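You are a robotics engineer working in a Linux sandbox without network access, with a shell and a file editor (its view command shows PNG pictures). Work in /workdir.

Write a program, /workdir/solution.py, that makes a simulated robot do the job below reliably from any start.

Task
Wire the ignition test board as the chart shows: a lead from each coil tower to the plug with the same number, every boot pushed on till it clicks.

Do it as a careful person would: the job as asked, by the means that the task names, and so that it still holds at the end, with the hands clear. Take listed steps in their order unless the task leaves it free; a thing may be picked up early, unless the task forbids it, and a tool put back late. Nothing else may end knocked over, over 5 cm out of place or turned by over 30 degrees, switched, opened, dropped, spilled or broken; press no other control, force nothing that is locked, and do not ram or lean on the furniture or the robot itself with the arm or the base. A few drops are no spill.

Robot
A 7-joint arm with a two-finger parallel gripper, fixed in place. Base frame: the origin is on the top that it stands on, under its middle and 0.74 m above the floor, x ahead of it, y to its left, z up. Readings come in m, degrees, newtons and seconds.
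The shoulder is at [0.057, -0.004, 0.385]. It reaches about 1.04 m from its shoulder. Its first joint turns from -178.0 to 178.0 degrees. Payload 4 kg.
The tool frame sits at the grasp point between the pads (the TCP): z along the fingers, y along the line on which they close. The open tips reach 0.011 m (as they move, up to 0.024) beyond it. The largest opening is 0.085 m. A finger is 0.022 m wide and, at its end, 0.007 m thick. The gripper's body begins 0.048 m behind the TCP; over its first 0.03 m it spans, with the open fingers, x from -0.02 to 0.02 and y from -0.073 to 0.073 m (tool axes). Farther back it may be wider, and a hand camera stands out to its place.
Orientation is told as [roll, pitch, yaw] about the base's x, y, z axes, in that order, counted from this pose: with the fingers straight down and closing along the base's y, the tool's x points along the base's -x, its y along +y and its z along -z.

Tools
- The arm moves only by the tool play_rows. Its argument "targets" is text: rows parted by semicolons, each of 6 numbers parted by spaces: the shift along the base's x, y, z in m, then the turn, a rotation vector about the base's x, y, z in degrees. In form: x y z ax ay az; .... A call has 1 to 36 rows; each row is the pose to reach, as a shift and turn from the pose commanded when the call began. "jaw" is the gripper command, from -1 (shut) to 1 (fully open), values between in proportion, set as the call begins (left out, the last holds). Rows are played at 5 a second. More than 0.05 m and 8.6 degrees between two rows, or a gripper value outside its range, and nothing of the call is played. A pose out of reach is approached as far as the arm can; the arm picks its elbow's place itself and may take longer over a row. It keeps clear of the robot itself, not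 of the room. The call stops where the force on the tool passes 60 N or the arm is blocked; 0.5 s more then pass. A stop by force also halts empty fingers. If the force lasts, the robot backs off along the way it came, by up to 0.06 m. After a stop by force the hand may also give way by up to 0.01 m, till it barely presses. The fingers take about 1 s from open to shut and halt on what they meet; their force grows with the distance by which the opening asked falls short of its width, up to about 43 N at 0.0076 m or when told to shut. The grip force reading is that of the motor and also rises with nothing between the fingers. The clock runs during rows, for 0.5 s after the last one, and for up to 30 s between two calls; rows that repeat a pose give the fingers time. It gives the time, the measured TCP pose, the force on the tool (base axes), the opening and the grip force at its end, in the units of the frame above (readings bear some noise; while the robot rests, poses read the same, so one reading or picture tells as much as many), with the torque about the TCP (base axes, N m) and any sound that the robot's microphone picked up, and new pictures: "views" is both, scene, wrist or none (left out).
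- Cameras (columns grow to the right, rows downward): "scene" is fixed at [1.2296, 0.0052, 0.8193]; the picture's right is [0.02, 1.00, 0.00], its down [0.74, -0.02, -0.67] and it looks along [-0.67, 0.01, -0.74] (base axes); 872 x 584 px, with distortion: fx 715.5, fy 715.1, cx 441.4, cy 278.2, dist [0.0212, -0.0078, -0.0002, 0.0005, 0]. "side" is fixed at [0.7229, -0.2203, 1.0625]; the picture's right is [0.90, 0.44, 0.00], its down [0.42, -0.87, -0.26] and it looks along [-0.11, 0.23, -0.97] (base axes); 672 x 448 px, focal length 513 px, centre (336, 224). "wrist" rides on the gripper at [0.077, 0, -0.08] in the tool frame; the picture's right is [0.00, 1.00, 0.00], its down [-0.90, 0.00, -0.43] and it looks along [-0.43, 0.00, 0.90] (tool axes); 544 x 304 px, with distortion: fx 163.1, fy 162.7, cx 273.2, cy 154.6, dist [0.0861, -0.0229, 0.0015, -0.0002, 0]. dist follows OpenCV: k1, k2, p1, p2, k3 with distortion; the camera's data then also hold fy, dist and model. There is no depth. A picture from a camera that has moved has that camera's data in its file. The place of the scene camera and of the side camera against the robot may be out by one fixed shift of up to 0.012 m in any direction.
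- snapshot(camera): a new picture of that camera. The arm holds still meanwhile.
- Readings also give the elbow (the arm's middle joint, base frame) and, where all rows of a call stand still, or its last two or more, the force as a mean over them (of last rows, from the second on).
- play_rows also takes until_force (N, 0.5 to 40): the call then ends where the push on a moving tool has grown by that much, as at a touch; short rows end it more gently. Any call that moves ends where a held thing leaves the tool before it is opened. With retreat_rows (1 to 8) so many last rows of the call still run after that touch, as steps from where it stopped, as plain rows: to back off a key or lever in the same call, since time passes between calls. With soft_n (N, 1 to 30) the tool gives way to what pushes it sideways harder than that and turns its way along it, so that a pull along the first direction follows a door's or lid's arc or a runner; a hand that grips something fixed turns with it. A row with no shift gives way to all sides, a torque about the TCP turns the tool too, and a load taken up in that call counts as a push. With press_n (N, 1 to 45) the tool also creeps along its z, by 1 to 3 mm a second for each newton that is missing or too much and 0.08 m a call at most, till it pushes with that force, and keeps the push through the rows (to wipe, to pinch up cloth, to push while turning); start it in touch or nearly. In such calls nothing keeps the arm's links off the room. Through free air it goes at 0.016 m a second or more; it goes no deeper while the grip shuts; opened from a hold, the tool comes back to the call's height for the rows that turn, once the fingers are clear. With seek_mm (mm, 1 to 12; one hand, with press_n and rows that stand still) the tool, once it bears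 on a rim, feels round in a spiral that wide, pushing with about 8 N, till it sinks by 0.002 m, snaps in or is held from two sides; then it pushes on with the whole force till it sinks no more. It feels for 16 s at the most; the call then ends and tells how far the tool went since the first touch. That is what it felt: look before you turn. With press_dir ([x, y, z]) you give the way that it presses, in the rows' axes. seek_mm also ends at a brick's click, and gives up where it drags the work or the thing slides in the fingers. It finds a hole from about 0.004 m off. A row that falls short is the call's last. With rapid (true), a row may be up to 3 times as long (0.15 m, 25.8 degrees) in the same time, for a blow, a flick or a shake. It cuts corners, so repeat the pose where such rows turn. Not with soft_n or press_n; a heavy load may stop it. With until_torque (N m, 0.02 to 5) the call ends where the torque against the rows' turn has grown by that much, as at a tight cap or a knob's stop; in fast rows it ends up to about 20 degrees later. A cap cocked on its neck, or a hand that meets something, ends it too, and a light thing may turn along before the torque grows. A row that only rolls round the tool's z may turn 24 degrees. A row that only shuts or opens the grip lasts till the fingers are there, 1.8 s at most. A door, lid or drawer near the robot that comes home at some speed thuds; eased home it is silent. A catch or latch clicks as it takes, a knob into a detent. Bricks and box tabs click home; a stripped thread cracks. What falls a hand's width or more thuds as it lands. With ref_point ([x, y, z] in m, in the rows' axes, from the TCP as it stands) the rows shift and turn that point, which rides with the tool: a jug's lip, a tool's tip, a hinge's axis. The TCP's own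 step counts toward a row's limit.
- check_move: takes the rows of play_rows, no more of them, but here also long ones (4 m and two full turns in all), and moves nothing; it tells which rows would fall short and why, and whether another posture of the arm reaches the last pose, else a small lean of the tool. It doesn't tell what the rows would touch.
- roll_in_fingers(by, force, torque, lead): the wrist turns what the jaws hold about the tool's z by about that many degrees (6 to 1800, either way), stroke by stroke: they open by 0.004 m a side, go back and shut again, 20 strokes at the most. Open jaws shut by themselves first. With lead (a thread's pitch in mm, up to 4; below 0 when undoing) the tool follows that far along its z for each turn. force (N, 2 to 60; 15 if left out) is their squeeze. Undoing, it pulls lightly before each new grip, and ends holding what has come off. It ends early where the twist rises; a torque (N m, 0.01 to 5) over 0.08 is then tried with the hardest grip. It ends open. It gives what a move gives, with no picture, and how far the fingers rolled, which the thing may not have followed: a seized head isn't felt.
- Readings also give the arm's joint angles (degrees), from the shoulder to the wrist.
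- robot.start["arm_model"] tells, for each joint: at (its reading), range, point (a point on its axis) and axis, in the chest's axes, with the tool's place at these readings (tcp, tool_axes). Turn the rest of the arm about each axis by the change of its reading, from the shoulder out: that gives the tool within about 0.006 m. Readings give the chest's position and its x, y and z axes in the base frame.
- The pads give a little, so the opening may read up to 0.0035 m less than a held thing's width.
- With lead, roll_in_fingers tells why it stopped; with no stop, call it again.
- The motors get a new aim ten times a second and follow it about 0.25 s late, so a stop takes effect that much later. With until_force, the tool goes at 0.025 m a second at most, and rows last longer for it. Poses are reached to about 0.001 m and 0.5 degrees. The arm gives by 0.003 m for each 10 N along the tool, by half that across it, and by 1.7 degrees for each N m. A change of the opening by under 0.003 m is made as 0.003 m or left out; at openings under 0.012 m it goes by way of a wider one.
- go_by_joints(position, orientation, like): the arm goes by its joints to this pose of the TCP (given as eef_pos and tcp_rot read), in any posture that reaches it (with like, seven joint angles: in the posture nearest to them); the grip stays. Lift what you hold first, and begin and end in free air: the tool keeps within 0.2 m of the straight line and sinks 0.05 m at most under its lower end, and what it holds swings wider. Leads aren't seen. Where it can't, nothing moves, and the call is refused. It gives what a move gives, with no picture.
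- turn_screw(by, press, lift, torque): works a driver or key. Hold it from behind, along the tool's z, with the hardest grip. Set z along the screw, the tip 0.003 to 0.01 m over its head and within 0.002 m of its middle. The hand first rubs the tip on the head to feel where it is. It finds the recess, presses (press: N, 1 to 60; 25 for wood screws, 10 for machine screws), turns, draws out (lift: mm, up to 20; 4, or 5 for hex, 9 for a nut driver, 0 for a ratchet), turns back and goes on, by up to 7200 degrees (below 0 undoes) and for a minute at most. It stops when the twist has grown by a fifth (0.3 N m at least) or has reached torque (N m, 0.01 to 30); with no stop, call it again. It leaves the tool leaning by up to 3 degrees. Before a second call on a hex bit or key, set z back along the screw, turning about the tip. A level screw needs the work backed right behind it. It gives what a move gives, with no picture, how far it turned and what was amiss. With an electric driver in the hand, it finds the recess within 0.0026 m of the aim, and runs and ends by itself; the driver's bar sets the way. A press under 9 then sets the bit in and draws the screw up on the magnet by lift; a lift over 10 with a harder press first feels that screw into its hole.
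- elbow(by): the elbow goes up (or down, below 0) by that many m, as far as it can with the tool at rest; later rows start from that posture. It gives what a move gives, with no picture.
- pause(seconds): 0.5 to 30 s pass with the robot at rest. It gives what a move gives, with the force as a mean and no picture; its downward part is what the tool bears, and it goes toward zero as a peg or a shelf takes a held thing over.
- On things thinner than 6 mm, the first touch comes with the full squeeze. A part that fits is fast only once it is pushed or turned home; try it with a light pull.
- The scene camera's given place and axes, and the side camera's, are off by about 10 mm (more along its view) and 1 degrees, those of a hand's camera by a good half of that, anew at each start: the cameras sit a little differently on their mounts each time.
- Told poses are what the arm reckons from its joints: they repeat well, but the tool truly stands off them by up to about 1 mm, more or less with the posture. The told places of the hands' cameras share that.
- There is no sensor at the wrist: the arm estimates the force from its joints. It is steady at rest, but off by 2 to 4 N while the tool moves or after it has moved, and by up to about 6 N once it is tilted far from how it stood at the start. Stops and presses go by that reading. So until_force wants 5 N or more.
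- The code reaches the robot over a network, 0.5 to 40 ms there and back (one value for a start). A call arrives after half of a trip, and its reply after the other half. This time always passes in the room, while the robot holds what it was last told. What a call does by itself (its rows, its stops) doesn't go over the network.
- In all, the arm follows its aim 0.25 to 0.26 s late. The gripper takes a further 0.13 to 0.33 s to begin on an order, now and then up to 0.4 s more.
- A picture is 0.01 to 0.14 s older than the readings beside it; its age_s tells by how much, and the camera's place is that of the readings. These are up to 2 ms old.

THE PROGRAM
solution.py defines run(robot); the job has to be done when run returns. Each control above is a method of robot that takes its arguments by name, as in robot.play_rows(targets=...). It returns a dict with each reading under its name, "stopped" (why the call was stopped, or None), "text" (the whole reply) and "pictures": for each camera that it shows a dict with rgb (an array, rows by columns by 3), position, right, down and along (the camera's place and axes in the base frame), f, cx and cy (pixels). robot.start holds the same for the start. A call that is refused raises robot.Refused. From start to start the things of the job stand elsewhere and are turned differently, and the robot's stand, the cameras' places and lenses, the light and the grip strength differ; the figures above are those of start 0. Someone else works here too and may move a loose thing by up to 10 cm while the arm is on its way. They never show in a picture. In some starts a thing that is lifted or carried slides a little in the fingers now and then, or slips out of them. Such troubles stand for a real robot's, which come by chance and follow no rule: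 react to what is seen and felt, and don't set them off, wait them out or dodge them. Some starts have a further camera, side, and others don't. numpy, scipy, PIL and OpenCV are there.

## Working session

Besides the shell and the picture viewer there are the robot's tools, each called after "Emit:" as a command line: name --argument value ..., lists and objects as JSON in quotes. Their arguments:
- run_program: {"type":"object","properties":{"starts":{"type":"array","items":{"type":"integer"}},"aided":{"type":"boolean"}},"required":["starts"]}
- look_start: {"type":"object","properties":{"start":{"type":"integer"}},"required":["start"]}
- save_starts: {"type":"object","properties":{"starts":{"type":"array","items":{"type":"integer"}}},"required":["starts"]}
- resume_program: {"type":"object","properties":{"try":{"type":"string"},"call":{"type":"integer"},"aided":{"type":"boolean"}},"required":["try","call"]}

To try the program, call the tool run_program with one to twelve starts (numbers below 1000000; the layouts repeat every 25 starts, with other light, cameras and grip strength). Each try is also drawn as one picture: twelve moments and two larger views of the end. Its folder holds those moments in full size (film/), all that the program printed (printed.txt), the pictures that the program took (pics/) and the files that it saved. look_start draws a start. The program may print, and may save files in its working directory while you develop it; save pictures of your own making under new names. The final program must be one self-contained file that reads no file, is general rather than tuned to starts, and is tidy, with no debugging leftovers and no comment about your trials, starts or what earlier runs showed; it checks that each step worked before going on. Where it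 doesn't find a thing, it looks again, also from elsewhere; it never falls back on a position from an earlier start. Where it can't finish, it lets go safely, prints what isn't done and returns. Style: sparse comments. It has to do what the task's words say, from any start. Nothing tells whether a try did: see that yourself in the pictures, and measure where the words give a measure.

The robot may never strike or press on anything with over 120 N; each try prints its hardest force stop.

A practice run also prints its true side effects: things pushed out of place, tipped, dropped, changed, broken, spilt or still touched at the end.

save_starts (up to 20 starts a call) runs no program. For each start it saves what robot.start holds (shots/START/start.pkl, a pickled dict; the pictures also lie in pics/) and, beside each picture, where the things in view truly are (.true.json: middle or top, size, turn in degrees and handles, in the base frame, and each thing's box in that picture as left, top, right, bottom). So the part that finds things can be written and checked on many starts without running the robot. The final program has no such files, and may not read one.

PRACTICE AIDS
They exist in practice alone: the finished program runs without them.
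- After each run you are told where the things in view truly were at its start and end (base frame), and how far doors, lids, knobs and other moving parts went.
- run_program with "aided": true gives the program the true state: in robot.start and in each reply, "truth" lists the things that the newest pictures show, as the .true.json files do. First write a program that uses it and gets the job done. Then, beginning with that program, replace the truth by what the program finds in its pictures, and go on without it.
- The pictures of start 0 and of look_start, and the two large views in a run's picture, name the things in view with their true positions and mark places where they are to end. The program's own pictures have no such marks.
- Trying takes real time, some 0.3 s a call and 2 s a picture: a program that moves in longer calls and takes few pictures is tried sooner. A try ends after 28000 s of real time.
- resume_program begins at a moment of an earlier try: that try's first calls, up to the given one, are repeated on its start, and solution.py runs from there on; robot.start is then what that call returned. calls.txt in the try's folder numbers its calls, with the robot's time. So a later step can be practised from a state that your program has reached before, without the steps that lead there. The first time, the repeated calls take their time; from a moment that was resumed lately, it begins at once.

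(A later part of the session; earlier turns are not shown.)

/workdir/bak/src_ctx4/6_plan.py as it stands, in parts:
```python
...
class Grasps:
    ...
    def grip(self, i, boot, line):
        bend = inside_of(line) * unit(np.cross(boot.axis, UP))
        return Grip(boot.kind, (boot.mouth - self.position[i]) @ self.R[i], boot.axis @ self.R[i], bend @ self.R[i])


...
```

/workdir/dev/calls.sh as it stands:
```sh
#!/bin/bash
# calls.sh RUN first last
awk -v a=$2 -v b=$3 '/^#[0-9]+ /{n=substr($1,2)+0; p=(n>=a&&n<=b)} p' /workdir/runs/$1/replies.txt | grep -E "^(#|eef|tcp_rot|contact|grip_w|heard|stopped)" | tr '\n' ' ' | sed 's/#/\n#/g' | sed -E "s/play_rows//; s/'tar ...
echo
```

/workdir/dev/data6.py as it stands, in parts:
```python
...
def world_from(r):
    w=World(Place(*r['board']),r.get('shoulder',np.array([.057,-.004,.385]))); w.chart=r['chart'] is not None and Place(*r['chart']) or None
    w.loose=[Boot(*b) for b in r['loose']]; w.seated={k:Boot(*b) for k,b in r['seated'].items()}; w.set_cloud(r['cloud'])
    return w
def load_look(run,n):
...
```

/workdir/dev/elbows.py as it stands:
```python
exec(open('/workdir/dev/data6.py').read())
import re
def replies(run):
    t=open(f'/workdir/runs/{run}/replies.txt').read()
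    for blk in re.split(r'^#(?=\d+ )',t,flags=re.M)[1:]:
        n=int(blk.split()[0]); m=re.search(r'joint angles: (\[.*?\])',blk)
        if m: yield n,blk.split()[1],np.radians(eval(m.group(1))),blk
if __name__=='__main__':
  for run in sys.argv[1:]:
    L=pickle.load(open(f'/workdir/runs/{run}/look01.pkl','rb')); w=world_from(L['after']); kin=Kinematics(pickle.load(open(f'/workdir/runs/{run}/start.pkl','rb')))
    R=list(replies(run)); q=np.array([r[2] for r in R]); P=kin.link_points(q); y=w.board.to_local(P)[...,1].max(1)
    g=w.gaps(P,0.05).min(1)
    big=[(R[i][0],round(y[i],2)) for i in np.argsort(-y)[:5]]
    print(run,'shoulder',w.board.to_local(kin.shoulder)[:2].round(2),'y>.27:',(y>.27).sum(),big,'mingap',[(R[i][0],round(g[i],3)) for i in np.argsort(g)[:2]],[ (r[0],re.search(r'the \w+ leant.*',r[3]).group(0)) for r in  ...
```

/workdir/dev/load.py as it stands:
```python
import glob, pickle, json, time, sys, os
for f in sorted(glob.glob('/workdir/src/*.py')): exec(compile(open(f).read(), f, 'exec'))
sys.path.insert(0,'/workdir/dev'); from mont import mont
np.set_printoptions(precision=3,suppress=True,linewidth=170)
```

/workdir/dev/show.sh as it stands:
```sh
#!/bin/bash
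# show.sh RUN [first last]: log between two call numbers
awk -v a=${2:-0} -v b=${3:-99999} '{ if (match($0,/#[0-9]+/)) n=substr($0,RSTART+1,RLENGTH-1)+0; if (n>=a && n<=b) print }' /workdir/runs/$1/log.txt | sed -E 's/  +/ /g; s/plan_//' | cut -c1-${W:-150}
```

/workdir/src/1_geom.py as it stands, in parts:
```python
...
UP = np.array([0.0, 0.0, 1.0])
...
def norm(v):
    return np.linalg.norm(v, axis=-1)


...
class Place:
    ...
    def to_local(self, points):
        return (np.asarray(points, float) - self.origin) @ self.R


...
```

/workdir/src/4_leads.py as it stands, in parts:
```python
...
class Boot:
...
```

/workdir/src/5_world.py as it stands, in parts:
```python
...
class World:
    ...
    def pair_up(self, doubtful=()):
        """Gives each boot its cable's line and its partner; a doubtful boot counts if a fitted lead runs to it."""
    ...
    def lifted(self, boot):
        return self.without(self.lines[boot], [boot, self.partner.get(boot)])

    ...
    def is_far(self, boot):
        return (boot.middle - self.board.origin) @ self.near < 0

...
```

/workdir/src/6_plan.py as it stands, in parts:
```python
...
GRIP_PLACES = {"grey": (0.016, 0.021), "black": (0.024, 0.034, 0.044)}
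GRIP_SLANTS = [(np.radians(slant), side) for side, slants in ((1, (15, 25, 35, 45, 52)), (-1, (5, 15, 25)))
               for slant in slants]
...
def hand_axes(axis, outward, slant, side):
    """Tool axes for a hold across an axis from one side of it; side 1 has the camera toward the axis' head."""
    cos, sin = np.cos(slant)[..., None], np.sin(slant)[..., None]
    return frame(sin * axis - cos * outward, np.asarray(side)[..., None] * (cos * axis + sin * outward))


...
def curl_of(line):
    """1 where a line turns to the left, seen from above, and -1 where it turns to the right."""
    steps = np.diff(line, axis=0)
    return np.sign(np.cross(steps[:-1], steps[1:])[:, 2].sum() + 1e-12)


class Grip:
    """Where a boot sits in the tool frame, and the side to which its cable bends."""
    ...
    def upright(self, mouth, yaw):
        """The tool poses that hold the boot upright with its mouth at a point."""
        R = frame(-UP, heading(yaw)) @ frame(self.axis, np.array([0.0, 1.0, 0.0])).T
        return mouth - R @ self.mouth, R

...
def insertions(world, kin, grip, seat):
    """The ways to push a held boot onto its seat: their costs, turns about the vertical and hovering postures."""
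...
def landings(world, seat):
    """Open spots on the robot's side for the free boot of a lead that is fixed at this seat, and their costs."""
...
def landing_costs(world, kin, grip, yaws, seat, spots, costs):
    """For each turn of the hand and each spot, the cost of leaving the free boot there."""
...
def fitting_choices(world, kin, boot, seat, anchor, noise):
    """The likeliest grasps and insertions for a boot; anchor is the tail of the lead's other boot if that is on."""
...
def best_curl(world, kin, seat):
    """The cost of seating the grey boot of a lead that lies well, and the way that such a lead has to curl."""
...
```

```bash
cd /workdir && for r in 029_start100 029_start303 029_start404 029_start505 029_start606 029_start708 029_start809 029_start1112 029_start1213; do echo "== $r"; grep -E "fitting|SNAG|FAILED|!|END|shift|drag|off" runs/$r/log.txt | sed -E 's/  +/ /g; s/plan_//' | cut -c1-110; done
```

```text
== 029_start100
 fitting g[-23 -7 1] 1.5 at [-22 -8 3] (1.0) h44 dip45 s149 spot[-21 8 0]
 fitting b[-9 8 3] 1.0 at [-9 9 3] (0.8) h-147 dip45 mid[10 -2 17]
 fitting g[-38 5 1] 1.6 at [-37 4 2] (1.2) h44 dip52 s149 spot[-27 1 0]
 fitting b[-22 3 3] 0.6 at [-21 2 4] (0.3) h-135 dip35 mid[-16 -12 17]
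 fitting g[-21 7 1] 1.4 at [-21 6 2] (0.9) h-111 dip45 s143 spot[-19 13 0]
 ! #348 play thud [-21 2 28] [-1 -2 0] 0.0852
 fitting b[-20 5 3] 0.4 at [-20 4 4] (0.1) h-135 dip45 mid[-12 -14 17]
 fitting g[-22 8 1] 3.5 at [-22 7 3] (3.0) h20 dip45 s125 spot[-20 9 0]
 fitting b[-18 6 3] 0.5 at [-18 5 4] (0.2) h-147 dip25 mid[-25 -4 22]
END #576 t1042 real 1160 cpu 92 joints 59 b1 b2 b3 b4 g1 g2 g3 g4
== 029_start303
 fitting g[-35 -3 1] 3.7 at [-35 -4 3] (2.9) h44 dip35 s160 spot[-21 -1 0]
 fitting b[-16 -9 3] 0.4 at [-16 -10 5] (0.2) h-135 dip25 mid[-3 -11 17]
 fitting g[-21 -8 1] 2.2 at [-22 -9 2] (1.9) h44 dip52 s149 spot[-24 -3 0]
 fitting b[-21 -3 3] 0.4 at [-20 -4 4] (0.2) h-123 dip25 mid[-9 -8 17]
 fitting g[-22 -4 1] 3.4 at [-23 -4 3] (2.6) h-111 dip45 s143 spot[-21 6 0]
 fitting b[11 -22 2] 0.8 at [10 -21 3] (0.4) h-147 dip25 mid[-4 -24 17]
 fitting g[-47 -11 1] 3.1 at [-45 -10 2] (2.2) h44 dip52 s150 spot[-21 1 0]
 fitting b[-16 1 4] 0.4 at [-16 0 5] (0.2) h-111 dip45 mid[-13 3 17]
END #548 t994 real 1125 cpu 96 joints 47 b1 b2 b3 b4 g1 g2 g3 g4
== 029_start404
 fitting g[-25 -10 1] 1.1 at [-26 -11 3] (0.6) h57 dip45 s162 spot[-22 4 0]
 fitting b[-21 -4 2] 0.6 at [-20 -4 3] (0.4) h45 dip52 mid[-4 3 22]
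 fitting g[-39 -8 1] 1.6 at [-39 -9 3] (1.1) h45 dip45 s150 spot[-27 1 0]
 fitting b[-24 -3 4] 0.5 at [-23 -4 5] (0.2) h-122 dip35 mid[-20 -9 17]
 fitting g[-26 3 1] 1.6 at [-26 2 3] (1.1) h-110 dip35 s144 spot[-23 6 0]
 fitting b[-21 3 3] 0.3 at [-21 1 5] (0.2) h-134 dip25 mid[-16 -13 17]
 fitting g[-37 -2 1] 2.1 at [-37 -2 3] (1.2) h45 dip45 s150 spot[-21 5 0]
 fitting b[-16 6 3] 0.6 at [-16 5 4] (0.3) h-134 dip25 mid[-21 3 17]
END #540 t1011 real 1123 cpu 93 joints 47 b1 b2 b3 b4 g1 g2 g3 g4
== 029_start505
 fitting g[-23 2 1] 1.2 at [-23 1 3] (0.8) h47 dip45 s152 spot[-23 -3 0]
 fitting b[-20 -13 3] 0.4 at [-21 -14 4] (0.2) h-108 dip45 mid[-5 -14 17]
 fitting g[-37 -2 1] 2.4 at [-38 -3 2] (2.0) h35 dip52 s140 spot[-23 3 0]
 fitting b[-25 -2 3] 0.4 at [-24 -4 4] (0.2) h-120 dip35 mid[-11 -8 17]
 fitting g[-30 7 1] 2.5 at [-31 6 3] (1.8) h-108 dip45 s146 spot[-22 4 0]
 fitting b[-10 1 4] 1.0 at [-11 1 5] (0.7) h-108 dip35 mid[-7 -6 22]
 fitting g[-44 -7 1] 2.5 at [-42 -7 3] (1.8) h35 dip52 s140 spot[-21 3 0]
 fitting b[-19 -1 3] 0.4 at [-19 -2 5] (0.2) h-132 dip15 mid[-15 3 17]
END #590 t1103 real 1238 cpu 93 joints 67 b1 b2 b3 b4 g1 g2 g3 g4
== 029_start606
 fitting g[26 -7 1] 1.1 at [26 -8 2] (0.7) h-117 dip52 s-11 spot[28 -4 0]
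 fitting b[25 -3 3] 0.4 at [24 -4 5] (0.2) h-57 dip45 mid[7 -8 17]
 fitting g[42 4 1] 4.4 at [42 3 3] (3.0) h-81 dip35 s24 spot[27 0 0]
 fitting b[19 4 3] 0.8 at [19 3 5] (0.5) h-33 dip25 mid[18 -5 17]
 fitting g[22 -13 1] 3.8 at [24 -14 3] (2.7) h146 dip52 s30 spot[27 0 0]
 fitting b[16 6 4] 0.7 at [16 5 5] (0.1) h-57 dip45 mid[17 -11 17]
 fitting g[25 -23 1] 13.4 at [26 -22 2] (8.3) h86 dip52 s-18 spot[24 -9 0]
 fitting b[15 3 4] 0.5 at [16 1 5] (0.3) h-33 dip45 mid[21 -13 17]
END #567 t1113 real 1254 cpu 112 joints 46 b1 b2 b3 b4 g1 g2 g3 g4
== 029_start708
 fitting g[30 2 1] 1.5 at [30 1 3] (0.9) h-141 dip45 s-35 spot[24 -12 0]
 fitting b[19 -8 3] 0.4 at [18 -9 5] (0.2) h-45 dip25 mid[4 -11 17]
 fitting g[41 -2 1] 2.7 at [40 -4 2] (1.5) h-57 dip52 s48 spot[14 14 0]
 fitting b[8 -2 6] 0.6 at [8 -3 8] (0.4) h-45 dip25 mid[9 -12 17]
 fitting g[23 -16 1] 2.7 at [24 -16 3] (2.0) h158 dip45 s43 spot[15 15 0]
 fitting b[17 9 4] 0.6 at [16 7 5] (0.2) h-57 dip52 mid[3 -10 17]
 fitting g[25 -4 1] 8.5 at [25 -5 3] (6.8) h-33 dip25 s60 spot[17 11 0]
 fitting b[14 9 4] 0.8 at [15 8 4] (0.4) h-33 dip25 mid[23 -2 17]
END #648 t1200 real 1315 cpu 111 joints 73 b1 b2 b3 b4 g1 g2 g3 g4
== 029_start809
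 fitting g[-28 -13 1] 2.3 at [-28 -13 3] (1.8) h44 dip45 s149 spot[-22 4 0]
 fitting b[-18 -1 3] 0.7 at [-18 -2 4] (0.5) h-123 dip45 mid[-7 -16 19]
 fitting g[-21 -3 1] 3.5 at [-22 -5 2] (3.2) h32 dip52 s137 spot[-23 1 0]
 fitting b[-22 -1 3] 0.6 at [-21 -1 4] (0.3) h-123 dip25 mid[-16 -11 17]
 fitting g[-14 1 2] inf
 fitting g[-21 3 1] 3.9 at [-20 2 3] (2.8) h-111 dip35 s155 spot[-21 6 0]
 fitting b[-18 -1 4] 0.3 at [-18 -2 5] (0.1) h-123 dip45 mid[-11 -17 17]
 fitting g[-22 1 1] 5.0 at [-22 0 2] (4.1) h-3 dip52 s-108 spot[-21 -8 0]
 ! #550 play uf7.0 row 8: F changed by as much as was asked; the co [-5 8 33] [ 2 1 -3] 0.0326
 run FAILED #551 t1018 [10 2 18]->[-10 -3 38] w0.0333
 fitting b[-5 6 5] inf
 shift g[3 3 8] 3.4 at [0 9 19] mid[-17 3 25] to[-15 -2 15] way-13
 fitting b[-18 1 4] 0.5 at [-18 -1 4] (0.2) h-123 dip25 mid[-14 -5 17]
END #679 t1291 real 1406 cpu 139 joints 60 b1 b2 b3 b4 g1 g2 g3 g4
== 029_start1112
 fitting g[26 2 1] 1.1 at [26 1 3] (0.7) h-105 dip52 s0 spot[27 1 0]
 fitting b[24 0 3] 0.4 at [23 -1 5] (0.2) h-57 dip45 mid[6 -13 18]
 fitting g[43 -1 1] 2.9 at [43 -2 3] (2.2) h-69 dip35 s36 spot[22 9 0]
 fitting b[19 7 3] 0.7 at [19 6 4] (0.3) h-57 dip35 mid[14 -11 17]
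 ! #284 play thud [2 11 47] [ 0 -2 -1] 0.006
 fitting g[36 -2 1] 2.4 at [35 -3 2] (1.4) h110 dip52 s5 spot[24 -10 0]
 fitting b[20 -3 2] 0.9 at [19 -3 3] (0.5) h-69 dip45 mid[23 4 22]
 fitting g[23 5 1] 6.5 at [23 4 3] (5.4) h-33 dip15 s72 spot[17 11 0]
 fitting b[5 10 4] 3.4 at [4 9 5] (0.7) h-21 dip15 mid[8 9 37]
END #673 t1264 real 1427 cpu 126 joints 78 b1 b2 b3 b4 g1 g2 g3 g4
== 029_start1213
 fitting g[-23 0 1] 1.4 at [-23 -1 3] (1.0) h56 dip35 s162 spot[-22 4 0]
 fitting b[-18 -4 3] 0.6 at [-18 -6 4] (0.3) h-123 dip35 mid[-4 -9 27]
 fitting g[-41 -4 1] 2.1 at [-41 -5 2] (1.6) h-75 dip52 s179 spot[-27 1 0]
 fitting b[-30 12 4] inf
 shift g[-3 3 8] 3.6 at [-23 3 23] mid[-17 -9 29] to[-11 -1 12] way74
 ! #213 play uf8.0 row 5: F changed by as much as was asked; the co [-23 3 29] [ 0 4 -5] 0.0064
 fitting b[-15 9 3] 0.9 at [-15 8 5] (0.6) h-147 dip25 mid[-11 -7 17]
 ! #350 play thud [-42 -16 4] [0 1 0] 0.006
 fitting g[-23 -5 1] 2.2 at [-24 -6 2] (1.6) h-111 dip52 s143 spot[-21 6 0]
 fitting b[-18 2 4] 4.9 at [-18 1 5] (0.3) h-135 dip25 mid[-21 -6 17]
 fitting g[-41 -6 1] 2.0 at [-40 -6 3] (1.4) h44 dip45 s150 spot[-21 5 0]
 fitting b[-16 6 3] 0.6 at [-15 6 5] (0.3) h-135 dip25 mid[-20 3 17]
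END #623 t1173 real 1254 cpu 110 joints 63 b1 b2 b3 b4 g1 g2 g3 g4
```

```bash
cd /workdir && cat dev/spy.py dev/way.py; ls runs/029_start100/spy* runs/029_start1011/spy*; W=150 dev/show.sh 029_start100 300 400
```

```text
exec(open('/workdir/dev/data6.py').read())
# spy.py RUN N [N...]: scene crop round the hand + wrist picture
ims=[]
for n in sys.argv[2:]:
    r=pickle.load(open(f'/workdir/runs/{sys.argv[1]}/spy{int(n):04d}.pkl','rb'))
    v=View(r['pics']['scene']); u=v.project(r['p'])[0].astype(int); x=np.clip(u[0]-136,0,872-272); y=np.clip(u[1]-90,0,584-152)
    ims+=[cv2.resize(v.rgb[y:y+152,x:x+272],None,fx=2,fy=2,interpolation=cv2.INTER_CUBIC),r['pics']['wrist']['rgb']]
mont(ims,2,1.0,'/workdir/view/a.png')
exec(open('/workdir/dev/elbows.py').read().split("if __name__")[0])
# way.py RUN LOOK a b : arches of that look + hand at each reply between calls a and b
run,n,a,b=sys.argv[1],*map(int,sys.argv[2:5])
L=load_look(run,n); w=world_from(L['after']); kin=L['kin']
Q=[(r[0],r[2]) for r in replies(run) if a<=r[0]<=b]
ims=[]
for ax in ((0,1),(0,2),(1,2)):
    im=np.full((420,520,3),255,'uint8'); off=(260,210 if ax[1]==1 else 400)
    f=lambda p:(int(off[0]+p[ax[0]]*700),int(off[1]-p[ax[1]]*700))
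    for p in w.board.to_local(w.cloud): cv2.circle(im,f(p),2,(0,0,255),-1)
    for p in np.vstack([TOWERS,PLUGS]): cv2.circle(im,f(p),4,(200,160,0),-1)
    last=None
    for k,q in Q:
        p,R=kin.forward(q)[:2]; P=w.board.to_local(np.array([p,p-.07*R[:,2],p-.07*R[:,2]+.06*R[:,1],p-.07*R[:,2]-.06*R[:,1]]))
        if last is not None and norm(p-last)<.01: continue
        if last is not None: cv2.line(im,f(w.board.to_local(last)),f(P[0]),(0,160,0),1)
        cv2.line(im,f(P[0]),f(P[1]),(255,0,0),1); cv2.line(im,f(P[2]),f(P[3]),(255,0,0),1); cv2.putText(im,str(k),f(P[0]),0,.35,(0,0,0),1); last=p
    ims.append(im)
mont(ims,3,1.0,'/workdir/view/a.png')
runs/029_start100/spy0065.pkl
runs/029_start100/spy0121.pkl
runs/029_start100/spy0172.pkl
runs/029_start100/spy0221.pkl
runs/029_start100/spy0296.pkl
runs/029_start100/spy0340.pkl
runs/029_start100/spy0378.pkl
runs/029_start100/spy0468.pkl
runs/029_start100/spy0508.pkl
runs/029_start100/spy0551.pkl
runs/029_start1011/spy0080.pkl
runs/029_start1011/spy0124.pkl
runs/029_start1011/spy0169.pkl
runs/029_start1011/spy0213.pkl
runs/029_start1011/spy0290.pkl
runs/029_start1011/spy0338.pkl
runs/029_start1011/spy0420.pkl
runs/029_start1011/spy0489.pkl
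runs/029_start1011/spy0533.pkl
runs/029_start1011/spy0579.pkl
runs/029_start1011/spy0586.pkl
runs/029_start1011/spy0589.pkl
 L12 #312 t552 n6: b[-14 7 2]11P g[-21 7 1]8P b[32 -2 1]11P g[38 -2 1]8P
START 2 #312 t552 sb0 mv1
 L13 #323 t568 n4: b[-14 7 2]10P g[-21 7 1]8P b[32 -2 1]11P g[38 -2 1]8P
 fitting g[-21 7 1] 1.4 at [-21 6 2] (0.9) h-111 dip45 s143 spot[-19 13 0]
 ! #348 play thud [-21 2 28] [-1 -2 0] 0.0852
 L14 #359 t646 n6: b[-20 5 3]11S b[32 -2 1]11P g[38 -2 1]8P
FINISH black 2 #359 t646 sb0 mv0
 L15 #367 t660 n4: b[-20 5 3]11S b[32 -2 1]11P g[38 -2 1]8P
 fitting b[-20 5 3] 0.4 at [-20 4 4] (0.1) h-135 dip45 mid[-12 -14 17]
```

```bash
cd /workdir && python3 dev/spy.py 029_start100 340 && cp view/a.png view/b.png && python3 dev/spy.py 029_start1011 338 && python3 - <<'E'
import cv2,numpy as np
a=cv2.imread('/workdir/view/a.png'); b=cv2.imread('/workdir/view/b.png'); cv2.imwrite('/workdir/view/a.png',np.vstack([b,a]))
E
dev/calls.sh 029_start100 326 349; dev/calls.sh 029_start1011 322 346
```

```text
#326 go_by_joints  [0.3043,0.0143,0.1703] [-32.8,5.2,-107.1] F[-0.8,-1.3,-0.1] w0.0376 
#327  {10} [0.3314,0.0026,0.0601] [-0.2,53.2,-51.4] F[-0.5,-1.5,0.0] w0.0376 
#328 snapshot {'camera': 'wrist'} 
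#329  {3} [0.3124,0.0274,0.0361] [0.0,53.1,-51.3] F[0.5,-1.8,2.1] w0.0376 
#330  {5,uf12} [0.302,0.04,0.0246] [0.0,53.1,-51.3] F[-0.7,-1.7,0.0] w0.0376 
#331  {6,'jaw': -1.0} [0.3021,0.0399,0.0247] [0.0,53.1,-51.3] F[-0.7,-1.9,0.3] w0.0148 
#332  {5} [0.3017,0.0403,0.0955] [0.0,53.0,-50.8] F[-0.6,-1.6,-1.0] w0.0148 
#333  {1} [0.303,0.0394,0.1216] [0.1,53.0,-51.2] F[0.2,-2.6,-0.5] w0.0148 
#334 go_by_joints  [0.3027,0.0392,0.1218] [0.0,53.0,-51.3] F[-1.6,-2.4,-1.4] w0.0148 
#335  {13} [0.3145,0.0514,0.3798] [-35.9,39.2,-98.2] F[-0.5,-0.8,-0.6] w0.0148 
#336  {12} [0.3359,0.0714,0.3795] [-46.9,-3.4,-143.9] F[-1.5,-1.6,-1.5] w0.0148 
#337  {12} [0.36,0.0926,0.3805] [-27.0,-36.7,161.2] F[-1.3,-0.8,-0.9] w0.0148 
#338  {12} [0.3751,0.106,0.2603] [-0.5,-45.3,114.5] F[-0.1,-0.8,-0.9] w0.0148 
#339  {12} [0.497,0.0912,0.1452] [0.4,-44.9,113.7] F[-0.6,-1.5,0.2] w0.0148 
#340  {1,'views': 'both'} [0.4969,0.0911,0.1463] [0.3,-44.9,113.7] F[0.0,-1.9,0.8] w0.0148 
#341  {1} [0.495,0.0918,0.1408] [-0.2,-42.8,114.0] F[-0.8,-2.2,0.4] w0.0148 
#342  {5,uf12} [0.4964,0.093,0.1198] [-0.2,-42.4,114.0] F[0.1,-1.6,-1.3] w0.0219 
#343  {3,seek} [0.4965,0.0911,0.0983] [0.5,-43.8,114.1] F[-0.7,-1.5,0.6] w0.0224 heard: snap stopped in row 3: it sank and bears a
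#344  {1} [0.4965,0.0911,0.0983] [0.5,-43.8,114.1] F[-1.2,-0.9,0.0] w0.0224 
#345  {6,'jaw': -0.22352941176470587} [0.4965,0.0911,0.0982] [0.5,-43.8,114.1] F[-0.9,-1.3,-0.3] w0.0328 
#346  {29,uf7.0} [0.5368,0.0022,0.1994] [0.6,-43.8,114.1] F[-0.6,-1.0,-0.4] w0.0328 
#347  {6,uf7.0} [0.3272,0.0086,0.2769] [5.2,-37.7,73.4] F[0.8,-1.2,-2.3] w0.0328 
#348  {6,'jaw': 1.0} [0.327,0.0086,0.2773] [5.2,-37.9,73.3] F[-0.7,-2.0,0.3] w0.0852 heard: thud 
#349 snapshot {'camera': 'wrist'} 


#322  {11} [0.3448,0.088,0.0721] [49.5,12.7,62.5] F[1.6,-2.8,2.4] w0.03 
#323  {7} [0.3459,0.0837,0.0682] [45.1,32.2,18.0] F[3.4,-1.9,2.2] w0.03 
#324 go_by_joints  [0.347,0.0848,0.0685] [45.0,32.3,18.0] F[1.9,-2.8,1.6] w0.03 
#325  {13} [0.3511,0.1709,0.0628] [-0.1,53.7,-94.7] F[3.4,-1.4,-0.6] w0.03 
#326 snapshot {'camera': 'wrist'} 
#327  {3} [0.354,0.2034,0.0382] [-0.1,53.8,-94.5] F[3.8,-1.8,-0.9] w0.03 
#328  {4,uf12} [0.3561,0.2198,0.0277] [0.6,54.0,-94.0] F[3.6,-0.3,1.6] w0.03 
#329  {6,'jaw': -1.0} [0.356,0.2193,0.0277] [0.6,54.0,-94.0] F[4.6,-0.2,0.0] w0.0152 
#330  {5} [0.355,0.2194,0.0971] [-0.2,54.0,-94.6] F[4.3,-0.3,-0.1] w0.0152 
#331  {15} [0.3284,0.2421,0.2994] [63.8,21.7,1.8] F[4.6,-2.0,0.7] w0.0152 
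#332  {14} [0.3013,0.2649,0.3007] [60.2,-28.8,52.8] F[3.9,-2.9,1.3] w0.0156 
#333  {8} [0.2854,0.2779,0.3193] [35.7,-48.2,99.6] F[2.8,-2.7,1.9] w0.0156 
#334  {1} [0.2829,0.2795,0.3251] [31.8,-49.0,106.0] F[1.7,-3.0,2.2] w0.0156 
#335 go_by_joints  [0.2832,0.2799,0.3258] [31.5,-49.3,106.6] F[3.1,-3.4,1.8] w0.0156 
#336  {10} [0.2664,0.2933,0.3169] [0.0,-44.7,162.0] F[1.1,-2.7,1.9] w0.0156 
#337  {9} [0.2881,0.4161,0.1487] [0.0,-45.2,162.1] F[1.5,-2.7,1.3] w0.0156 
#338  {1,'views': 'both'} [0.2876,0.4159,0.1483] [0.0,-45.2,162.0] F[0.4,-2.9,2.0] w0.0156 
#339  {1} [0.2857,0.4164,0.143] [0.1,-42.3,161.6] F[0.7,-2.0,2.3] w0.0156 
#340  {5,uf12} [0.2858,0.4171,0.1211] [-0.5,-42.4,162.5] F[1.3,-2.3,3.1] w0.022 
#341  {3,seek} [0.2898,0.4147,0.0938] [-0.2,-51.7,163.3] F[2.8,-3.6,4.0] w0.0224 heard: snap stopped in row 3: it sank and bears a
#342  {1} [0.2898,0.4147,0.0938] [-0.1,-51.7,163.3] F[2.8,-3.4,3.7] w0.0224 
#343  {6,'jaw': -0.22352941176470587} [0.2898,0.4147,0.0938] [-0.1,-51.7,163.3] F[2.8,-3.4,3.3] w0.0332 
#344  {29,uf7.0} [0.3949,0.3826,0.1801] [-0.1,-51.7,163.2] F[1.4,-2.5,1.1] w0.0328 
#345  {6,uf7.0} [0.325,0.1936,0.27] [-14.8,-31.5,174.5] F[1.6,-1.6,-0.3] w0.0328 
#346  {6,'jaw': 1.0} [0.3258,0.194,0.2705] [-14.7,-31.5,174.6] F[0.4,-1.5,0.6] w0.0853 
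```

View /workdir/view/a.png

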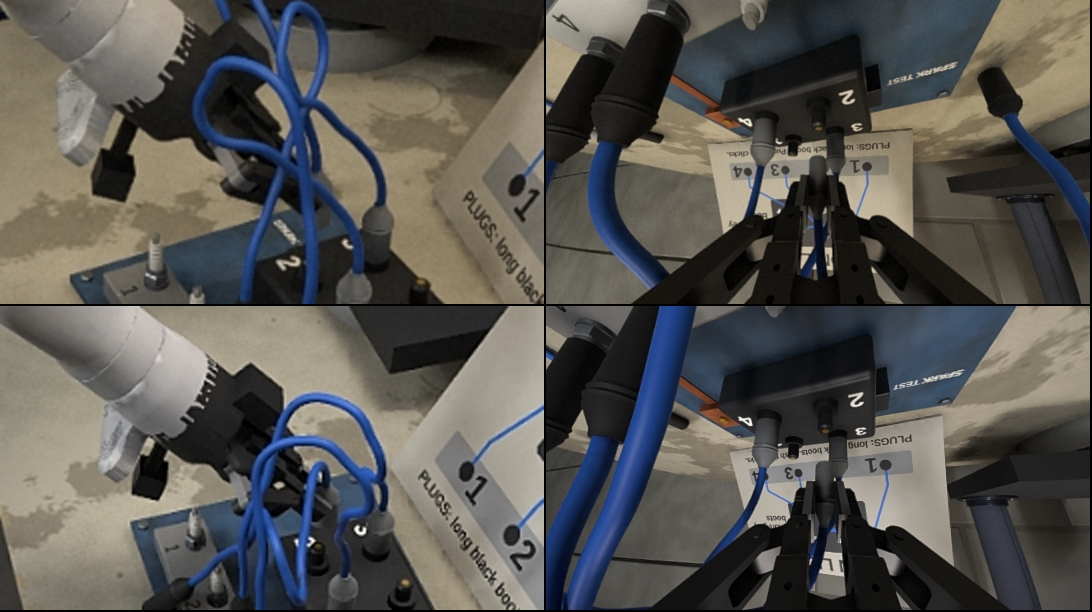

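```bash
cd /workdir && cat > dev/rolls.py <<'E'
import re,sys,glob,numpy as np
from scipy.spatial.transform import Rotation
TD=np.diag([-1.,1,-1]); out=[]
for run in sorted(glob.glob('/workdir/runs/0*')):
    if not any(run.split('/')[-1].startswith(a) for a in sys.argv[1:]): continue
    try: log=open(run+'/log.txt').read().splitlines()
    except: continue
    rep={}
    for blk in re.split(r'\n(?=#\d+ )',open(run+'/replies.txt').read()):
        n=int(re.match(r'#(\d+)',blk)[1]); m=re.search(r'tcp_rot: \[(.*?)\]',blk)
        rep[n]=(blk.splitlines()[0],m and Rotation.from_euler('xyz',eval(m[1]),degrees=True).as_matrix()@TD,blk)
    last=0
    for i,l in enumerate(log):
        m=re.search(r'#(\d+)',l)
        if m: last=int(m[1])
        m=re.search(r'fitting g\[.*?\] ([\d.]+) .* h(-?\d+) dip(\d+) s(-?\d+) spot\[(.*?)\]',l)
        if not m: continue
        nxt=[x for x in log[i+1:] if re.match(r' L\d+|START|  plan_',x)][:1]
        if not nxt or not nxt[0].startswith(' L'): continue
        end=int(re.search(r'#(\d+)',nxt[0])[1])
        shut=[n for n in range(last,end) if "'jaw': -1.0" in rep[n][0]]; seek=[n for n in range(last,end) if 'seek' in rep[n][0]]
        if not shut or not seek: continue
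        h,s=int(m[2]),int(m[4]); d=(s-h+180)%360-180
        Rf=rep[seek[0]-1][1]; hand=-Rf[:,2]*[1,1,0]; side=np.cross([0,0,1],hand)*np.sign(d); sg=np.sign(Rf[:,1]@side)
        rolls=[-sg*rep[n][1][2,1] for n in range(shut[0],seek[0]) if rep[n][1] is not None]
        b=re.search(r'b\[([^\]]*?)\]\d+S',nxt[0]); spot=np.array(m[5].split(),float)
        miss=np.linalg.norm((np.array(b[1].split(),float)-spot)[:2]) if b else 99
        thud=any('thud' in rep[n][2] for n in range(shut[0],end))
        out.append((np.degrees(np.arcsin(min(rolls))),np.degrees(np.arcsin(max(rolls))),miss,run.split('/')[-1],shut[0],h,int(m[3]),'thud'*thud,np.degrees(np.arcsin(rolls[0]))))
for o in sorted(out):
    if o[0]<-25 or o[1]>40 or o[2]>10 or o[7]: print('%4.0f %4.0f miss %2.0f %s #%d h%d dip%d %s r0 %.0f'%o)
o=np.array([x[:3] for x in out]); print(len(o))
for nm,k in (('wrong<-40',o[:,0]<-40),('wrong -40..-20',(o[:,0]>=-40)&(o[:,0]<-20)),('right>40',(o[:,0]>=-20)&(o[:,1]>40)),('calm',(o[:,0]>=-20)&(o[:,1]<=40))): print(nm,k.sum(),'median',np.median(o[k,2]).round(1),'>12:',(o[k,2]>12).sum())
E
python3 dev/rolls.py 017 028 029
```

```text
Traceback (most recent call last):
  File "/workdir/dev/rolls.py", line 21, in <module>
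    shut=[n for n in range(last,end) if "'jaw': -1.0" in rep[n][0]]; seek=[n for n in range(last,end) if 'seek' in rep[n][0]]
                                                         ~~~^^^
KeyError: 386
```

```bash
cd /workdir && sed -i "s/^    rep={}/    import collections; rep=collections.defaultdict(lambda:('',None,''))/" dev/rolls.py && python3 dev/rolls.py 017 028 029
```

```text
 -69   12 miss 99 017_start11 #554 h-108 dip25  r0 12
 -68   12 miss 99 017_start11 #202 h-108 dip45 thud r0 11
 -65    0 miss 26 017_start9 #315 h-110 dip52  r0 -24
 -56    0 miss 99 029_start1011 #329 h-107 dip45  r0 -0
 -56    0 miss 99 029_start1112 #579 h-33 dip15  r0 0
 -54   12 miss 99 028_start16 #214 h135 dip52  r0 12
 -54    0 miss  4 029_start505 #516 h35 dip52  r0 0
 -54    0 miss  5 029_start303 #472 h44 dip52  r0 -0
 -53    0 miss 99 028_start14 #337 h-122 dip52  r0 -0
 -51    0 miss 99 029_start303 #308 h-111 dip45  r0 -0
 -50    0 miss 99 028_start19 #755 h-2 dip52  r0 -12
 -48    0 miss  7 029_start201 #156 h-80 dip25  r0 -12
 -46    0 miss 99 028_start18 #352 h-111 dip35  r0 0
 -45    0 miss 12 029_start505 #334 h-108 dip45  r0 -0
 -45   -0 miss  7 028_start15 #174 h9 dip45  r0 -34
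 -44    0 miss  6 017_start8 #326 h159 dip45  r0 -12
 -44    0 miss 99 017_start4 #564 h68 dip52  r0 -12
 -43    0 miss  6 029_start708 #322 h158 dip45  r0 -12
 -41    0 miss 99 017_start9 #573 h21 dip52  r0 -12
 -41    0 miss 18 017_start4 #299 h-99 dip52  r0 0
 -41   -0 miss 99 017_start9 #150 h21 dip52  r0 -12
 -41    0 miss 12 029_start100 #58 h44 dip45  r0 -0
 -40    0 miss 23 028_start7 #144 h146 dip52  r0 -0
 -40    0 miss  2 017_start9 #55 h33 dip45  r0 -12
 -38    0 miss  6 029_start809 #59 h44 dip45  r0 -0
 -38    0 miss 99 028_start14 #148 h33 dip52  r0 -12
 -38    0 miss  2 029_start809 #154 h32 dip52  r0 -0
 -38    0 miss  9 029_start303 #50 h44 dip35  r0 -12
 -37    0 miss 16 028_start18 #550 h44 dip52  r0 -12
 -37    0 miss 21 028_start16 #59 h135 dip52  r0 -0
 -37    0 miss  5 028_start17 #148 h56 dip52  r0 0
 -36    0 miss 14 028_start7 #386 h134 dip45  r0 -12
 -36    0 miss  7 017_start13 #141 h57 dip45  r0 -0
 -36    0 miss 10 017_start8 #144 h-56 dip45  r0 -12
 -36    0 miss 10 017_start6 #290 h-80 dip35  r0 -0
 -36    0 miss  4 029_start100 #501 h20 dip45  r0 -0
 -36    0 miss  9 029_start606 #146 h-81 dip35  r0 -0
 -36    0 miss 10 028_start19 #142 h33 dip45  r0 0
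 -35    0 miss  4 029_start404 #137 h45 dip45  r0 -0
 -35    0 miss  5 017_start11 #72 h47 dip45  r0 0
 -35    0 miss  4 029_start1011 #162 h36 dip45  r0 0
 -35    0 miss 99 029_start201 #343 h135 dip52  r0 -0
 -35    0 miss  5 029_start505 #160 h35 dip52  r0 -0
 -34    0 miss  8 017_start4 #136 h56 dip52  r0 0
 -34    0 miss  9 017_start10 #355 h147 dip45  r0 0
 -34    0 miss  9 017_start4 #50 h56 dip45  r0 0
 -34    0 miss 10 029_start505 #56 h47 dip45  r0 0
 -34    1 miss 13 029_start606 #309 h146 dip52  r0 -12
 -33    0 miss  8 029_start404 #50 h57 dip45  r0 0
 -33    0 miss  3 028_start19 #53 h57 dip52  r0 0
 -33    0 miss 99 029_start1213 #52 h56 dip35  r0 -0
 -33    0 miss  8 028_start14 #51 h57 dip52  r0 0
 -31    0 miss  3 029_start303 #142 h44 dip52  r0 0
 -31    0 miss  9 028_start17 #55 h56 dip45  r0 -0
 -30    0 miss  7 017_start13 #50 h69 dip45  r0 0
 -29    1 miss 99 017_start7 #376 h122 dip45  r0 -0
 -28    0 miss 17 029_start708 #146 h-57 dip52  r0 0
 -27    0 miss  6 029_start1011 #68 h60 dip52  r0 -0
 -26    1 miss 11 017_start6 #447 h147 dip52  r0 -12
 -26    0 miss 14 017_start10 #516 h-32 dip15  r0 0
 -25    0 miss 18 028_start16 #576 h-32 dip15  r0 0
 -24    0 miss 99 017_start6 #602 h-56 dip52  r0 -0
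 -20    0 miss 99 028_start7 #653 h86 dip52  r0 -12
 -12   43 miss 99 028_start19 #292 h-110 dip35  r0 -12
  -5   67 miss 15 029_start606 #474 h86 dip52  r0 -0
  -0   37 miss 11 029_start1213 #159 h-75 dip52  r0 0
  -0   44 miss 99 017_start7 #140 h-69 dip35  r0 0
  -0   44 miss  5 029_start100 #163 h44 dip52  r0 -0
  -0   43 miss  9 028_start14 #503 h33 dip52  r0 -0
  -0   43 miss 10 028_start15 #388 h-110 dip35  r0 -0
  -0   43 miss 16 028_start15 #562 h69 dip52  r0 -0
  -0   46 miss 99 029_start809 #535 h-3 dip52  r0 -0
  -0   49 miss 99 028_start2 #248 h135 dip45  r0 -0
  -0   46 miss 99 028_start2 #59 h-128 dip45  r0 -0
  -0   44 miss  4 029_start1213 #385 h-111 dip52  r0 -0
  -0   47 miss  3 029_start606 #47 h-117 dip52  r0 0
  -0   44 miss  3 028_start17 #484 h56 dip52  r0 -0
  -0   40 miss 99 028_start19 #525 h33 dip52  r0 0
  -0   44 miss 15 028_start17 #304 h-111 dip35  r0 -0
  -0   47 miss  8 029_start100 #331 h-111 dip45 thud r0 -0
  -0   47 miss 18 017_start10 #154 h123 dip45  r0 -0
  -0   41 miss  4 017_start8 #49 h-140 dip52  r0 -0
  -0   41 miss  8 029_start809 #376 h-111 dip35  r0 12
  -0   43 miss 99 017_start4 #455 h68 dip52  r0 -0
  -0   49 miss 99 017_start7 #470 h86 dip52  r0 24
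  -0   40 miss  9 028_start15 #57 h69 dip45  r0 0
  -0   44 miss 99 028_start16 #394 h135 dip45  r0 12
  -0   43 miss  5 029_start404 #461 h45 dip45  r0 -0
  -0   40 miss 21 028_start18 #57 h-75 dip45  r0 -0
  -0   54 miss 17 029_start201 #466 h99 dip52  r0 0
  -0   39 miss 99 029_start910 #47 h-105 dip45  r0 0
  -0   42 miss  3 017_start10 #58 h-104 dip45  r0 0
  -0   51 miss 99 028_start7 #553 h86 dip45  r0 0
  -0   45 miss  4 029_start404 #290 h-110 dip35  r0 -0
  -0   48 miss 13 028_start18 #160 h68 dip52  r0 12
  -0   61 miss 99 028_start2 #902 h135 dip45  r0 0
  -0   40 miss 99 028_start7 #59 h-105 dip45  r0 0
  -0   39 miss 99 017_start6 #52 h-104 dip45  r0 -0
  -0   42 miss  5 029_start1213 #547 h44 dip45  r0 -0
  -0   41 miss  7 017_start11 #829 h35 dip52  r0 -0
  -0   42 miss  4 017_start13 #467 h69 dip52  r0 -0
  -0   43 miss  8 029_start1112 #372 h110 dip52  r0 -0
  -0   47 miss  6 029_start708 #53 h-141 dip45  r0 0
112
wrong<-40 23 median 99.0 >12: 16
wrong -40..-20 39 median 8.9 >12: 12
right>40 35 median 10.2 >12: 17
calm 15 median 5.8 >12: 5
```

```bash
cd /workdir && W=140 dev/show.sh 029_start201 400 640 | head -48; W=140 dev/show.sh 029_start606 410 500
```

```text
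 L16 #442 t822 n6: b[-45 -1 1]11P b[23 -6 1]10P g[-40 -1 1]8P g[30 -21 1]8P g[45 -6 1]7
START 4 #442 t822 sb0 mv0
 L17 #451 t839 n4: b[23 -6 1]11P g[30 -22 1]8P b[-45 -1 1]11P g[-40 -1 1]8P
 fitting g[30 -22 1] 13.7 at [31 -21 2] (8.3) h99 dip52 s-5 spot[24 -18 0]
 way cost 7.0 [2 2 15]->[20 -15 28] #488 t920
 way cost 7.1 [2 2 15]->[10 -7 39] #488 t920
 way cost 9.5 [2 2 15]->[7 -16 40] #488 t920
 way cost 6.7 [2 2 15]->[5 -3 37] #488 t920
 ! #489 play uf7.0 row 2: F changed by as much as was asked; the co [3 6 18] [ 4 4 -1] 0.0329
 run FAILED #490 t929 [3 2 15]->[5 -3 37] w0.0329
 way cost 7.2 [2 2 15]->[11 6 37] #490 t929
 way cost 7.9 [2 2 15]->[2 2 38] #490 t929
 way cost 5.1 [2 2 15]->[5 -5 37] #490 t929
 way cost 6.7 [2 2 15]->[11 -10 38] #490 t929
 ! #491 play uf7.840000000000001 row 2: F changed by as much as was asked; the co [2 6 18] [4 3 0] 0.0329
 run FAILED #492 t937 [2 2 15]->[5 -5 37] w0.0332
 way cost 6.0 [2 2 15]->[5 -9 36] #492 t937
 way cost 5.2 [2 2 15]->[5 -3 41] #492 t937
 way cost 6.1 [2 2 15]->[17 -15 30] #492 t937
 way cost 5.7 [2 2 15]->[15 -15 37] #492 t937
 ! #493 play uf8.780800000000001 row 2: F changed by as much as was asked; the co [2 5 18] [2 4 0] 0.0329
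 run FAILED #494 t945 [2 2 15]->[5 -3 41] w0.0332
 way cost 4.9 [2 2 15]->[14 -8 37] #494 t945
 way cost 6.6 [2 2 15]->[0 1 38] #494 t945
 way cost 4.9 [2 2 15]->[22 -13 32] #494 t945
 way cost 5.1 [2 2 15]->[13 -12 36] #494 t945
 ! #495 play uf9.834496000000001 row 2: F changed by as much as was asked; the co [2 5 18] [ 3 5 -2] 0.0329
 run FAILED #496 t953 [2 2 15]->[22 -13 32] w0.0329
 way cost 4.7 [2 2 15]->[16 -4 36] #496 t953
 way cost 6.0 [2 2 15]->[10 -7 36] #496 t953
 way cost 6.6 [2 2 15]->[9 -23 25] #496 t953
 way cost 4.7 [2 2 15]->[8 -11 38] #496 t953
 ! #497 play uf11.014635520000002 row 2: F changed by as much as was asked; the co [2 5 18] [ 2 5 -2] 0.0329
 run FAILED #498 t961 [2 2 15]->[8 -11 38] w0.0329
 way cost 5.3 [2 2 15]->[1 -2 35] #498 t961
 way cost 6.0 [2 2 15]->[5 3 37] #498 t961
 way cost 5.4 [2 2 15]->[19 -1 40] #498 t961
 way cost 5.6 [2 2 15]->[1 6 35] #498 t961
 ! #499 play uf12.336391782400003 row 2: F changed by as much as was asked; the co [2 5 19] [ 3 5 -5] 0.0329
 run FAILED #500 t969 [2 3 15]->[1 -2 35] w0.0332
 way cost 5.2 [2 3 16]->[14 -2 34] #500 t969
 way cost 5.0 [2 3 16]->[12 0 39] #500 t969
 way cost 10.0 [2 3 16]->[7 7 34] #500 t969
 way cost 4.6 [2 3 16]->[8 -6 39] #500 t969
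 ! #501 play uf13.816758796288005 row 2: F changed by as much as was asked; the co [2 5 19] [ 3 5 -5] 0.0329
 run FAILED #502 t977 [2 3 16]->[8 -6 39] w0.0332
 way cost 9.4 [1 3 16]->[13 6 36] #502 t977
 way cost 9.1 [1 3 16]->[12 6 35] #502 t977
 L18 #412 t788 n5: b[-32 14 1]9P g[-26 13 1]8P
 fetch g[-26 13 1] 6.4 at [-24 -7 3] mid[-10 7 49] to[45 -16 4] way-42
 L19 #456 t883 n6: b[22 -2 1]10P g[25 -23 1]8P
START 4 #456 t883 sb0 mv1
 L20 #466 t897 n4: b[22 -2 1]11P g[25 -23 1]8P
 fitting g[25 -23 1] 13.4 at [26 -22 2] (8.3) h86 dip52 s-18 spot[24 -9 0]
 way cost 8.2 [3 2 15]->[12 -5 35] #496 t968
 way cost 8.9 [3 2 15]->[17 6 34] #496 t968
 way cost 8.3 [3 2 15]->[13 -2 43] #496 t968
 way cost 9.6 [3 2 15]->[10 12 36] #496 t968
```

```bash
cd /workdir && cat dev/replan.py | head -30; sed -n 1,40p dev/data6.py | cut -c1-200
```

```text
exec(open('/workdir/dev/elbows.py').read().split("if __name__")[0])
_cut=cutting
if len(sys.argv)>2: exec(open(sys.argv[2]).read().split("import pickle, time")[0])
def cases():
    for d in sorted(glob.glob('/workdir/runs/01[57]*')):
        run=d.split('/')[-1]; n=key=None
        for l in open(d+'/log.txt'):
            if m:=re.match(r' L(\d+) ',l): n=int(m.group(1))
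            if m:=re.match(r'START (\d)',l): key=('grey',int(m.group(1)))
            if m:=re.match(r'FINISH (\w+) (\d)',l): key=(m.group(1),int(m.group(2)))
            if (m:=re.match(r'  plan_fitting (\w)\[(.*?)\] ([\d.]+)',l)): yield run,n,key,np.array(m.group(2).split(),float)/100
out={}
for run,n,key,at in cases():
    L=pickle.load(open(f'/workdir/runs/{run}/look{n:02d}.pkl','rb')); w=world_from(L['after']); w.pair_up()
    if len(w.seated)<2: continue
    kin=Kinematics(pickle.load(open(f'/workdir/runs/{run}/start.pkl','rb')))
    b=min([b for b in w.loose if b.kind==key[0]],key=lambda b:norm(w.board.to_local(b.middle)-at)); o=w.seated.get((OTHER[key[0]],key[1]))
    t=time.time(); p=plan_fitting(w,kin,b,L['seats'][key],o and o.tail,lambda:0); t=time.time()-t
    if p.grasp is None: out[run,n,key]=None; continue
    rest=w.lifted(b); pts,rad=arm_spheres(kin,p.way,p.choice.grip.spheres())
    depth=(rad+CABLE_RADIUS-rest.arches.query(pts)[0]).max(-1)
    out[run,n,key]=(p.cost,p.choice.cost,_cut(rest,pts,rad),depth.max(),depth[-1],t)
pickle.dump(out,open(sys.argv[1],'wb'))
exec(open('/workdir/dev/load.py').read())
def load6(s):
    L=pickle.load(open(f'/workdir/runs/006_start{s}/log.pkl','rb'))
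    f=f'/workdir/dev/cal6_{s}.pkl'
    if not os.path.exists(f):
        e,b=calibrate([p for p in L['P'] if p],Place(*L['rough'])); pickle.dump((e,b.pose),open(f,'wb'))
    e,b=pickle.load(open(f,'rb'))
    truth=json.load(open(glob.glob(f'/workdir/shots/{s}/pics/*scene.true.json')[0]))['things']
    return [View(p,e) for p in L['P'] if p],[View(p,e) for p in L['S'] if p],Place(*b),truth,L
def true_boots(things):
    out=[]
    for x in things:
        if 'boot' in x['name']:
            y=np.radians(x['yaw']+90); t=np.radians(x['tilt'])
            out.append(('black' if x['name'].startswith('long') else 'grey',np.array(x['centre']),heading(y),t,x.get('foot_top_z')))
    return out
def compare(boots,things):
    T=true_boots(things); used=set()
    for b in boots:
        k=min(range(len(T)),key=lambda i:norm(T[i][1]-b.middle)); kind,c,h,t,ft=T[k]
        d=b.middle-c
        if norm(d)>0.015 or kind!=b.kind: print('  FALSE',b.kind,b.middle,b.axis,round(b.quality,2),round(norm(d),3)); continue
        used.add(k); h=h*np.sign(h@b.axis)
        s=unit(np.cross(b.axis,UP)); u=np.cross(s,b.axis)
        print(f'  {b.kind:5} q {b.quality:.2f} along {d@b.axis*1e3:5.1f} side {d@s*1e3:5.1f} up {d@u*1e3:5.1f} yaw {np.degrees(np.arcsin(np.cross(h,unit(b.axis*[1,1,0]))[2])):5.1f} tilt {np.degrees(np
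    return [T[i][:2] for i in range(len(T)) if i not in used]
def top(pts,b,boots=(),lines=(),zmax=.02):
    im=np.full((460,1300,3),255,'uint8')
    l=b.to_local(pts)
    f=lambda p:(int(650+p[0]*1000),int(140-p[1]*1000))
    cv2.rectangle(im,f((-.17,-.167)),f((.17,.073)),(200,200,200))
    for p in np.vstack([TOWERS,PLUGS]): cv2.circle(im,f(p),6,(200,160,0),1)
    for p in l[np.argsort(l[:,2])]:
        c=cv2.applyColorMap(np.uint8([[np.clip((p[2]+.004)/(zmax+.004),0,1)*255]]),cv2.COLORMAP_JET)[0,0][::-1]
        cv2.circle(im,f(p),2,tuple(int(x) for x in c),-1)
    for x in boots:
        cv2.line(im,f(b.to_local(x.tail)),f(b.to_local(x.mouth)),(0,0,0) if x.kind=='black' else (150,150,150),9)
    for i,x in enumerate(lines):
        cv2.polylines(im,[np.int32([f(p) for p in b.to_local(x)])],False,[(255,0,255),(0,0,0),(0,120,0),(120,60,0)][i%4],1)
    return im
```

```bash
cd /workdir && cat > dev/last.py <<'E'
exec(open('/workdir/dev/elbows.py').read().split("if __name__")[0])
# last.py RUN LOOK NUMBER : table of insertion+landing costs for a grey seat
def table(run,n,num,full=True):
    L=load_look(run,n); w=world_from(L['after']); w.pair_up(); kin=L['kin']; seat=L['seats']['grey',num]
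    boots=[b for b in w.loose if b.kind=='grey' and not w.is_far(b)]
    ang=lambda v:int(np.degrees(np.arctan2(*(v@w.board.R)[1::-1])))
    print(run,'ideal',best_curl(w,kin,seat),'curls',[curl_of(w.lines[b]) for b in boots],'chart',w.board.to_local(w.chart.origin).round(2),'sh',w.board.to_local(w.shoulder).round(2))
    rest=w.lifted(boots[0]); spots,sc=landings(rest,seat)
    boot=Boot("grey",GRIP_PLACES["grey"][1]*w.near,w.near)
    for slant,side in GRIP_SLANTS if full else ():
        R=hand_axes(boot.axis,UP,slant,side); grips={c:Grip(boot,c,-0.016*R[:,2],R) for c in (1,-1)}
        costs,yaws,_=insertions(rest,kin,grips[1],seat); Rs=grips[1].upright(seat,yaws)[1]
        lc={c:landing_costs(rest,kin,g,yaws,seat,spots,sc).min(1) for c,g in grips.items()}
        print(f' {np.degrees(slant):.0f}/{side}',' '.join(f'h{ang(-r[:,2])}:{c:.1f}+{lc[1][i]:.0f}|{lc[-1][i]:.0f}' for i,(c,r) in enumerate(zip(costs,Rs)) if c+min(lc[1][i],lc[-1][i])<10))
    for c in fitting_choices(w,kin,boots[0],seat,None,lambda:0)[:3]:
        R=c.grip.upright(seat,c.yaw)[1]; print('  choice %.1f'%c.cost,'h',ang(-R[:,2]),'dip %.0f'%np.degrees(np.arcsin(-R[2,2])))
table(sys.argv[1],int(sys.argv[2]),int(sys.argv[3]))
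E
python3 dev/last.py 029_start201 17 4; python3 dev/last.py 029_start606 20 4;  grep -n "START 4" -A1 runs/029_start708/log.txt | tail -2 | cut -c1-80
```

```text
029_start201 ideal (np.float64(4.561379611894003), -1) curls [np.float64(1.0)] chart [-0.01  0.14  0.  ] sh [0.36 0.15 0.38]
 15/1 h-20:1.3+16|8
 25/1 h-32:1.2+18|4 h-20:0.5+16|9
 35/1 h-32:1.2+18|5 h-176:9.2+2|1
 45/1 h-32:1.4+18|6 h99:6.1+2|24 h-68:5.9+20|2 h-56:4.8+21|2
 52/1 h-44:2.6+20|2 h-32:1.7+18|6 h99:6.1+1|25 h111:7.9+0|23 h-68:6.3+20|2 h-56:4.3+21|2
 5/-1 
 15/-1 h-32:1.0+18|4 h-20:0.8+16|8
 25/-1 h-32:1.3+18|4 h-20:0.8+16|9
  choice 8.3 h 99 dip 52
  choice 8.9 h 99 dip 45
  choice 9.4 h 99 dip 52
029_start606 ideal (np.float64(5.566563893224216), 1) curls [np.float64(1.0)] chart [0.04 0.09 0.  ] sh [0.46 0.15 0.38]
 15/1 
 25/1 h-33:1.3+15|7
 35/1 h-33:1.3+14|7
 45/1 h-33:1.5+14|7 h-105:7.3+10|0 h-93:8.7+11|0 h-81:8.7+12|0 h-69:6.7+12|1 h-57:5.4+12|3
 52/1 h-45:3.9+13|5 h-33:2.3+14|7 h74:5.3+1|11 h86:5.3+0|12 h98:6.6+0|14 h110:9.1+0|15 h-105:8.3+11|0 h-93:9.7+11|0 h-69:7.6+11|1 h-57:5.5+11|3
 5/-1 
 15/-1 h-33:1.1+15|7
 25/-1 h-33:1.5+15|7
  choice 8.3 h 86 dip 52
  choice 8.8 h 86 dip 52
  choice 9.0 h 98 dip 52
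47:START 4 #550 t1000 sb0 mv2
48- L24 #559 t1015 n4: b[23 -8 1]11P g[25 -4 1]8P
```

```bash
cd /workdir && ls runs/029_start201/spy04* && python3 dev/spy.py 029_start201 $(ls runs/029_start201/spy04[6-9]* | tail -1 | sed -E 's/.*spy0*([0-9]+).pkl/\1/') && cp view/a.png view/b.png && python3 dev/way.py 029_start201 17 474 489 && python3 - <<'E'
import cv2,numpy as np
a=cv2.imread('/workdir/view/a.png'); b=cv2.imread('/workdir/view/b.png'); a=cv2.resize(a,(b.shape[1],a.shape[0]*b.shape[1]//a.shape[1]),interpolation=cv2.INTER_AREA); cv2.imwrite('/workdir/view/a.png',np.vstack([b,a]))
E
```

```text
runs/029_start201/spy0410.pkl
runs/029_start201/spy0482.pkl
```

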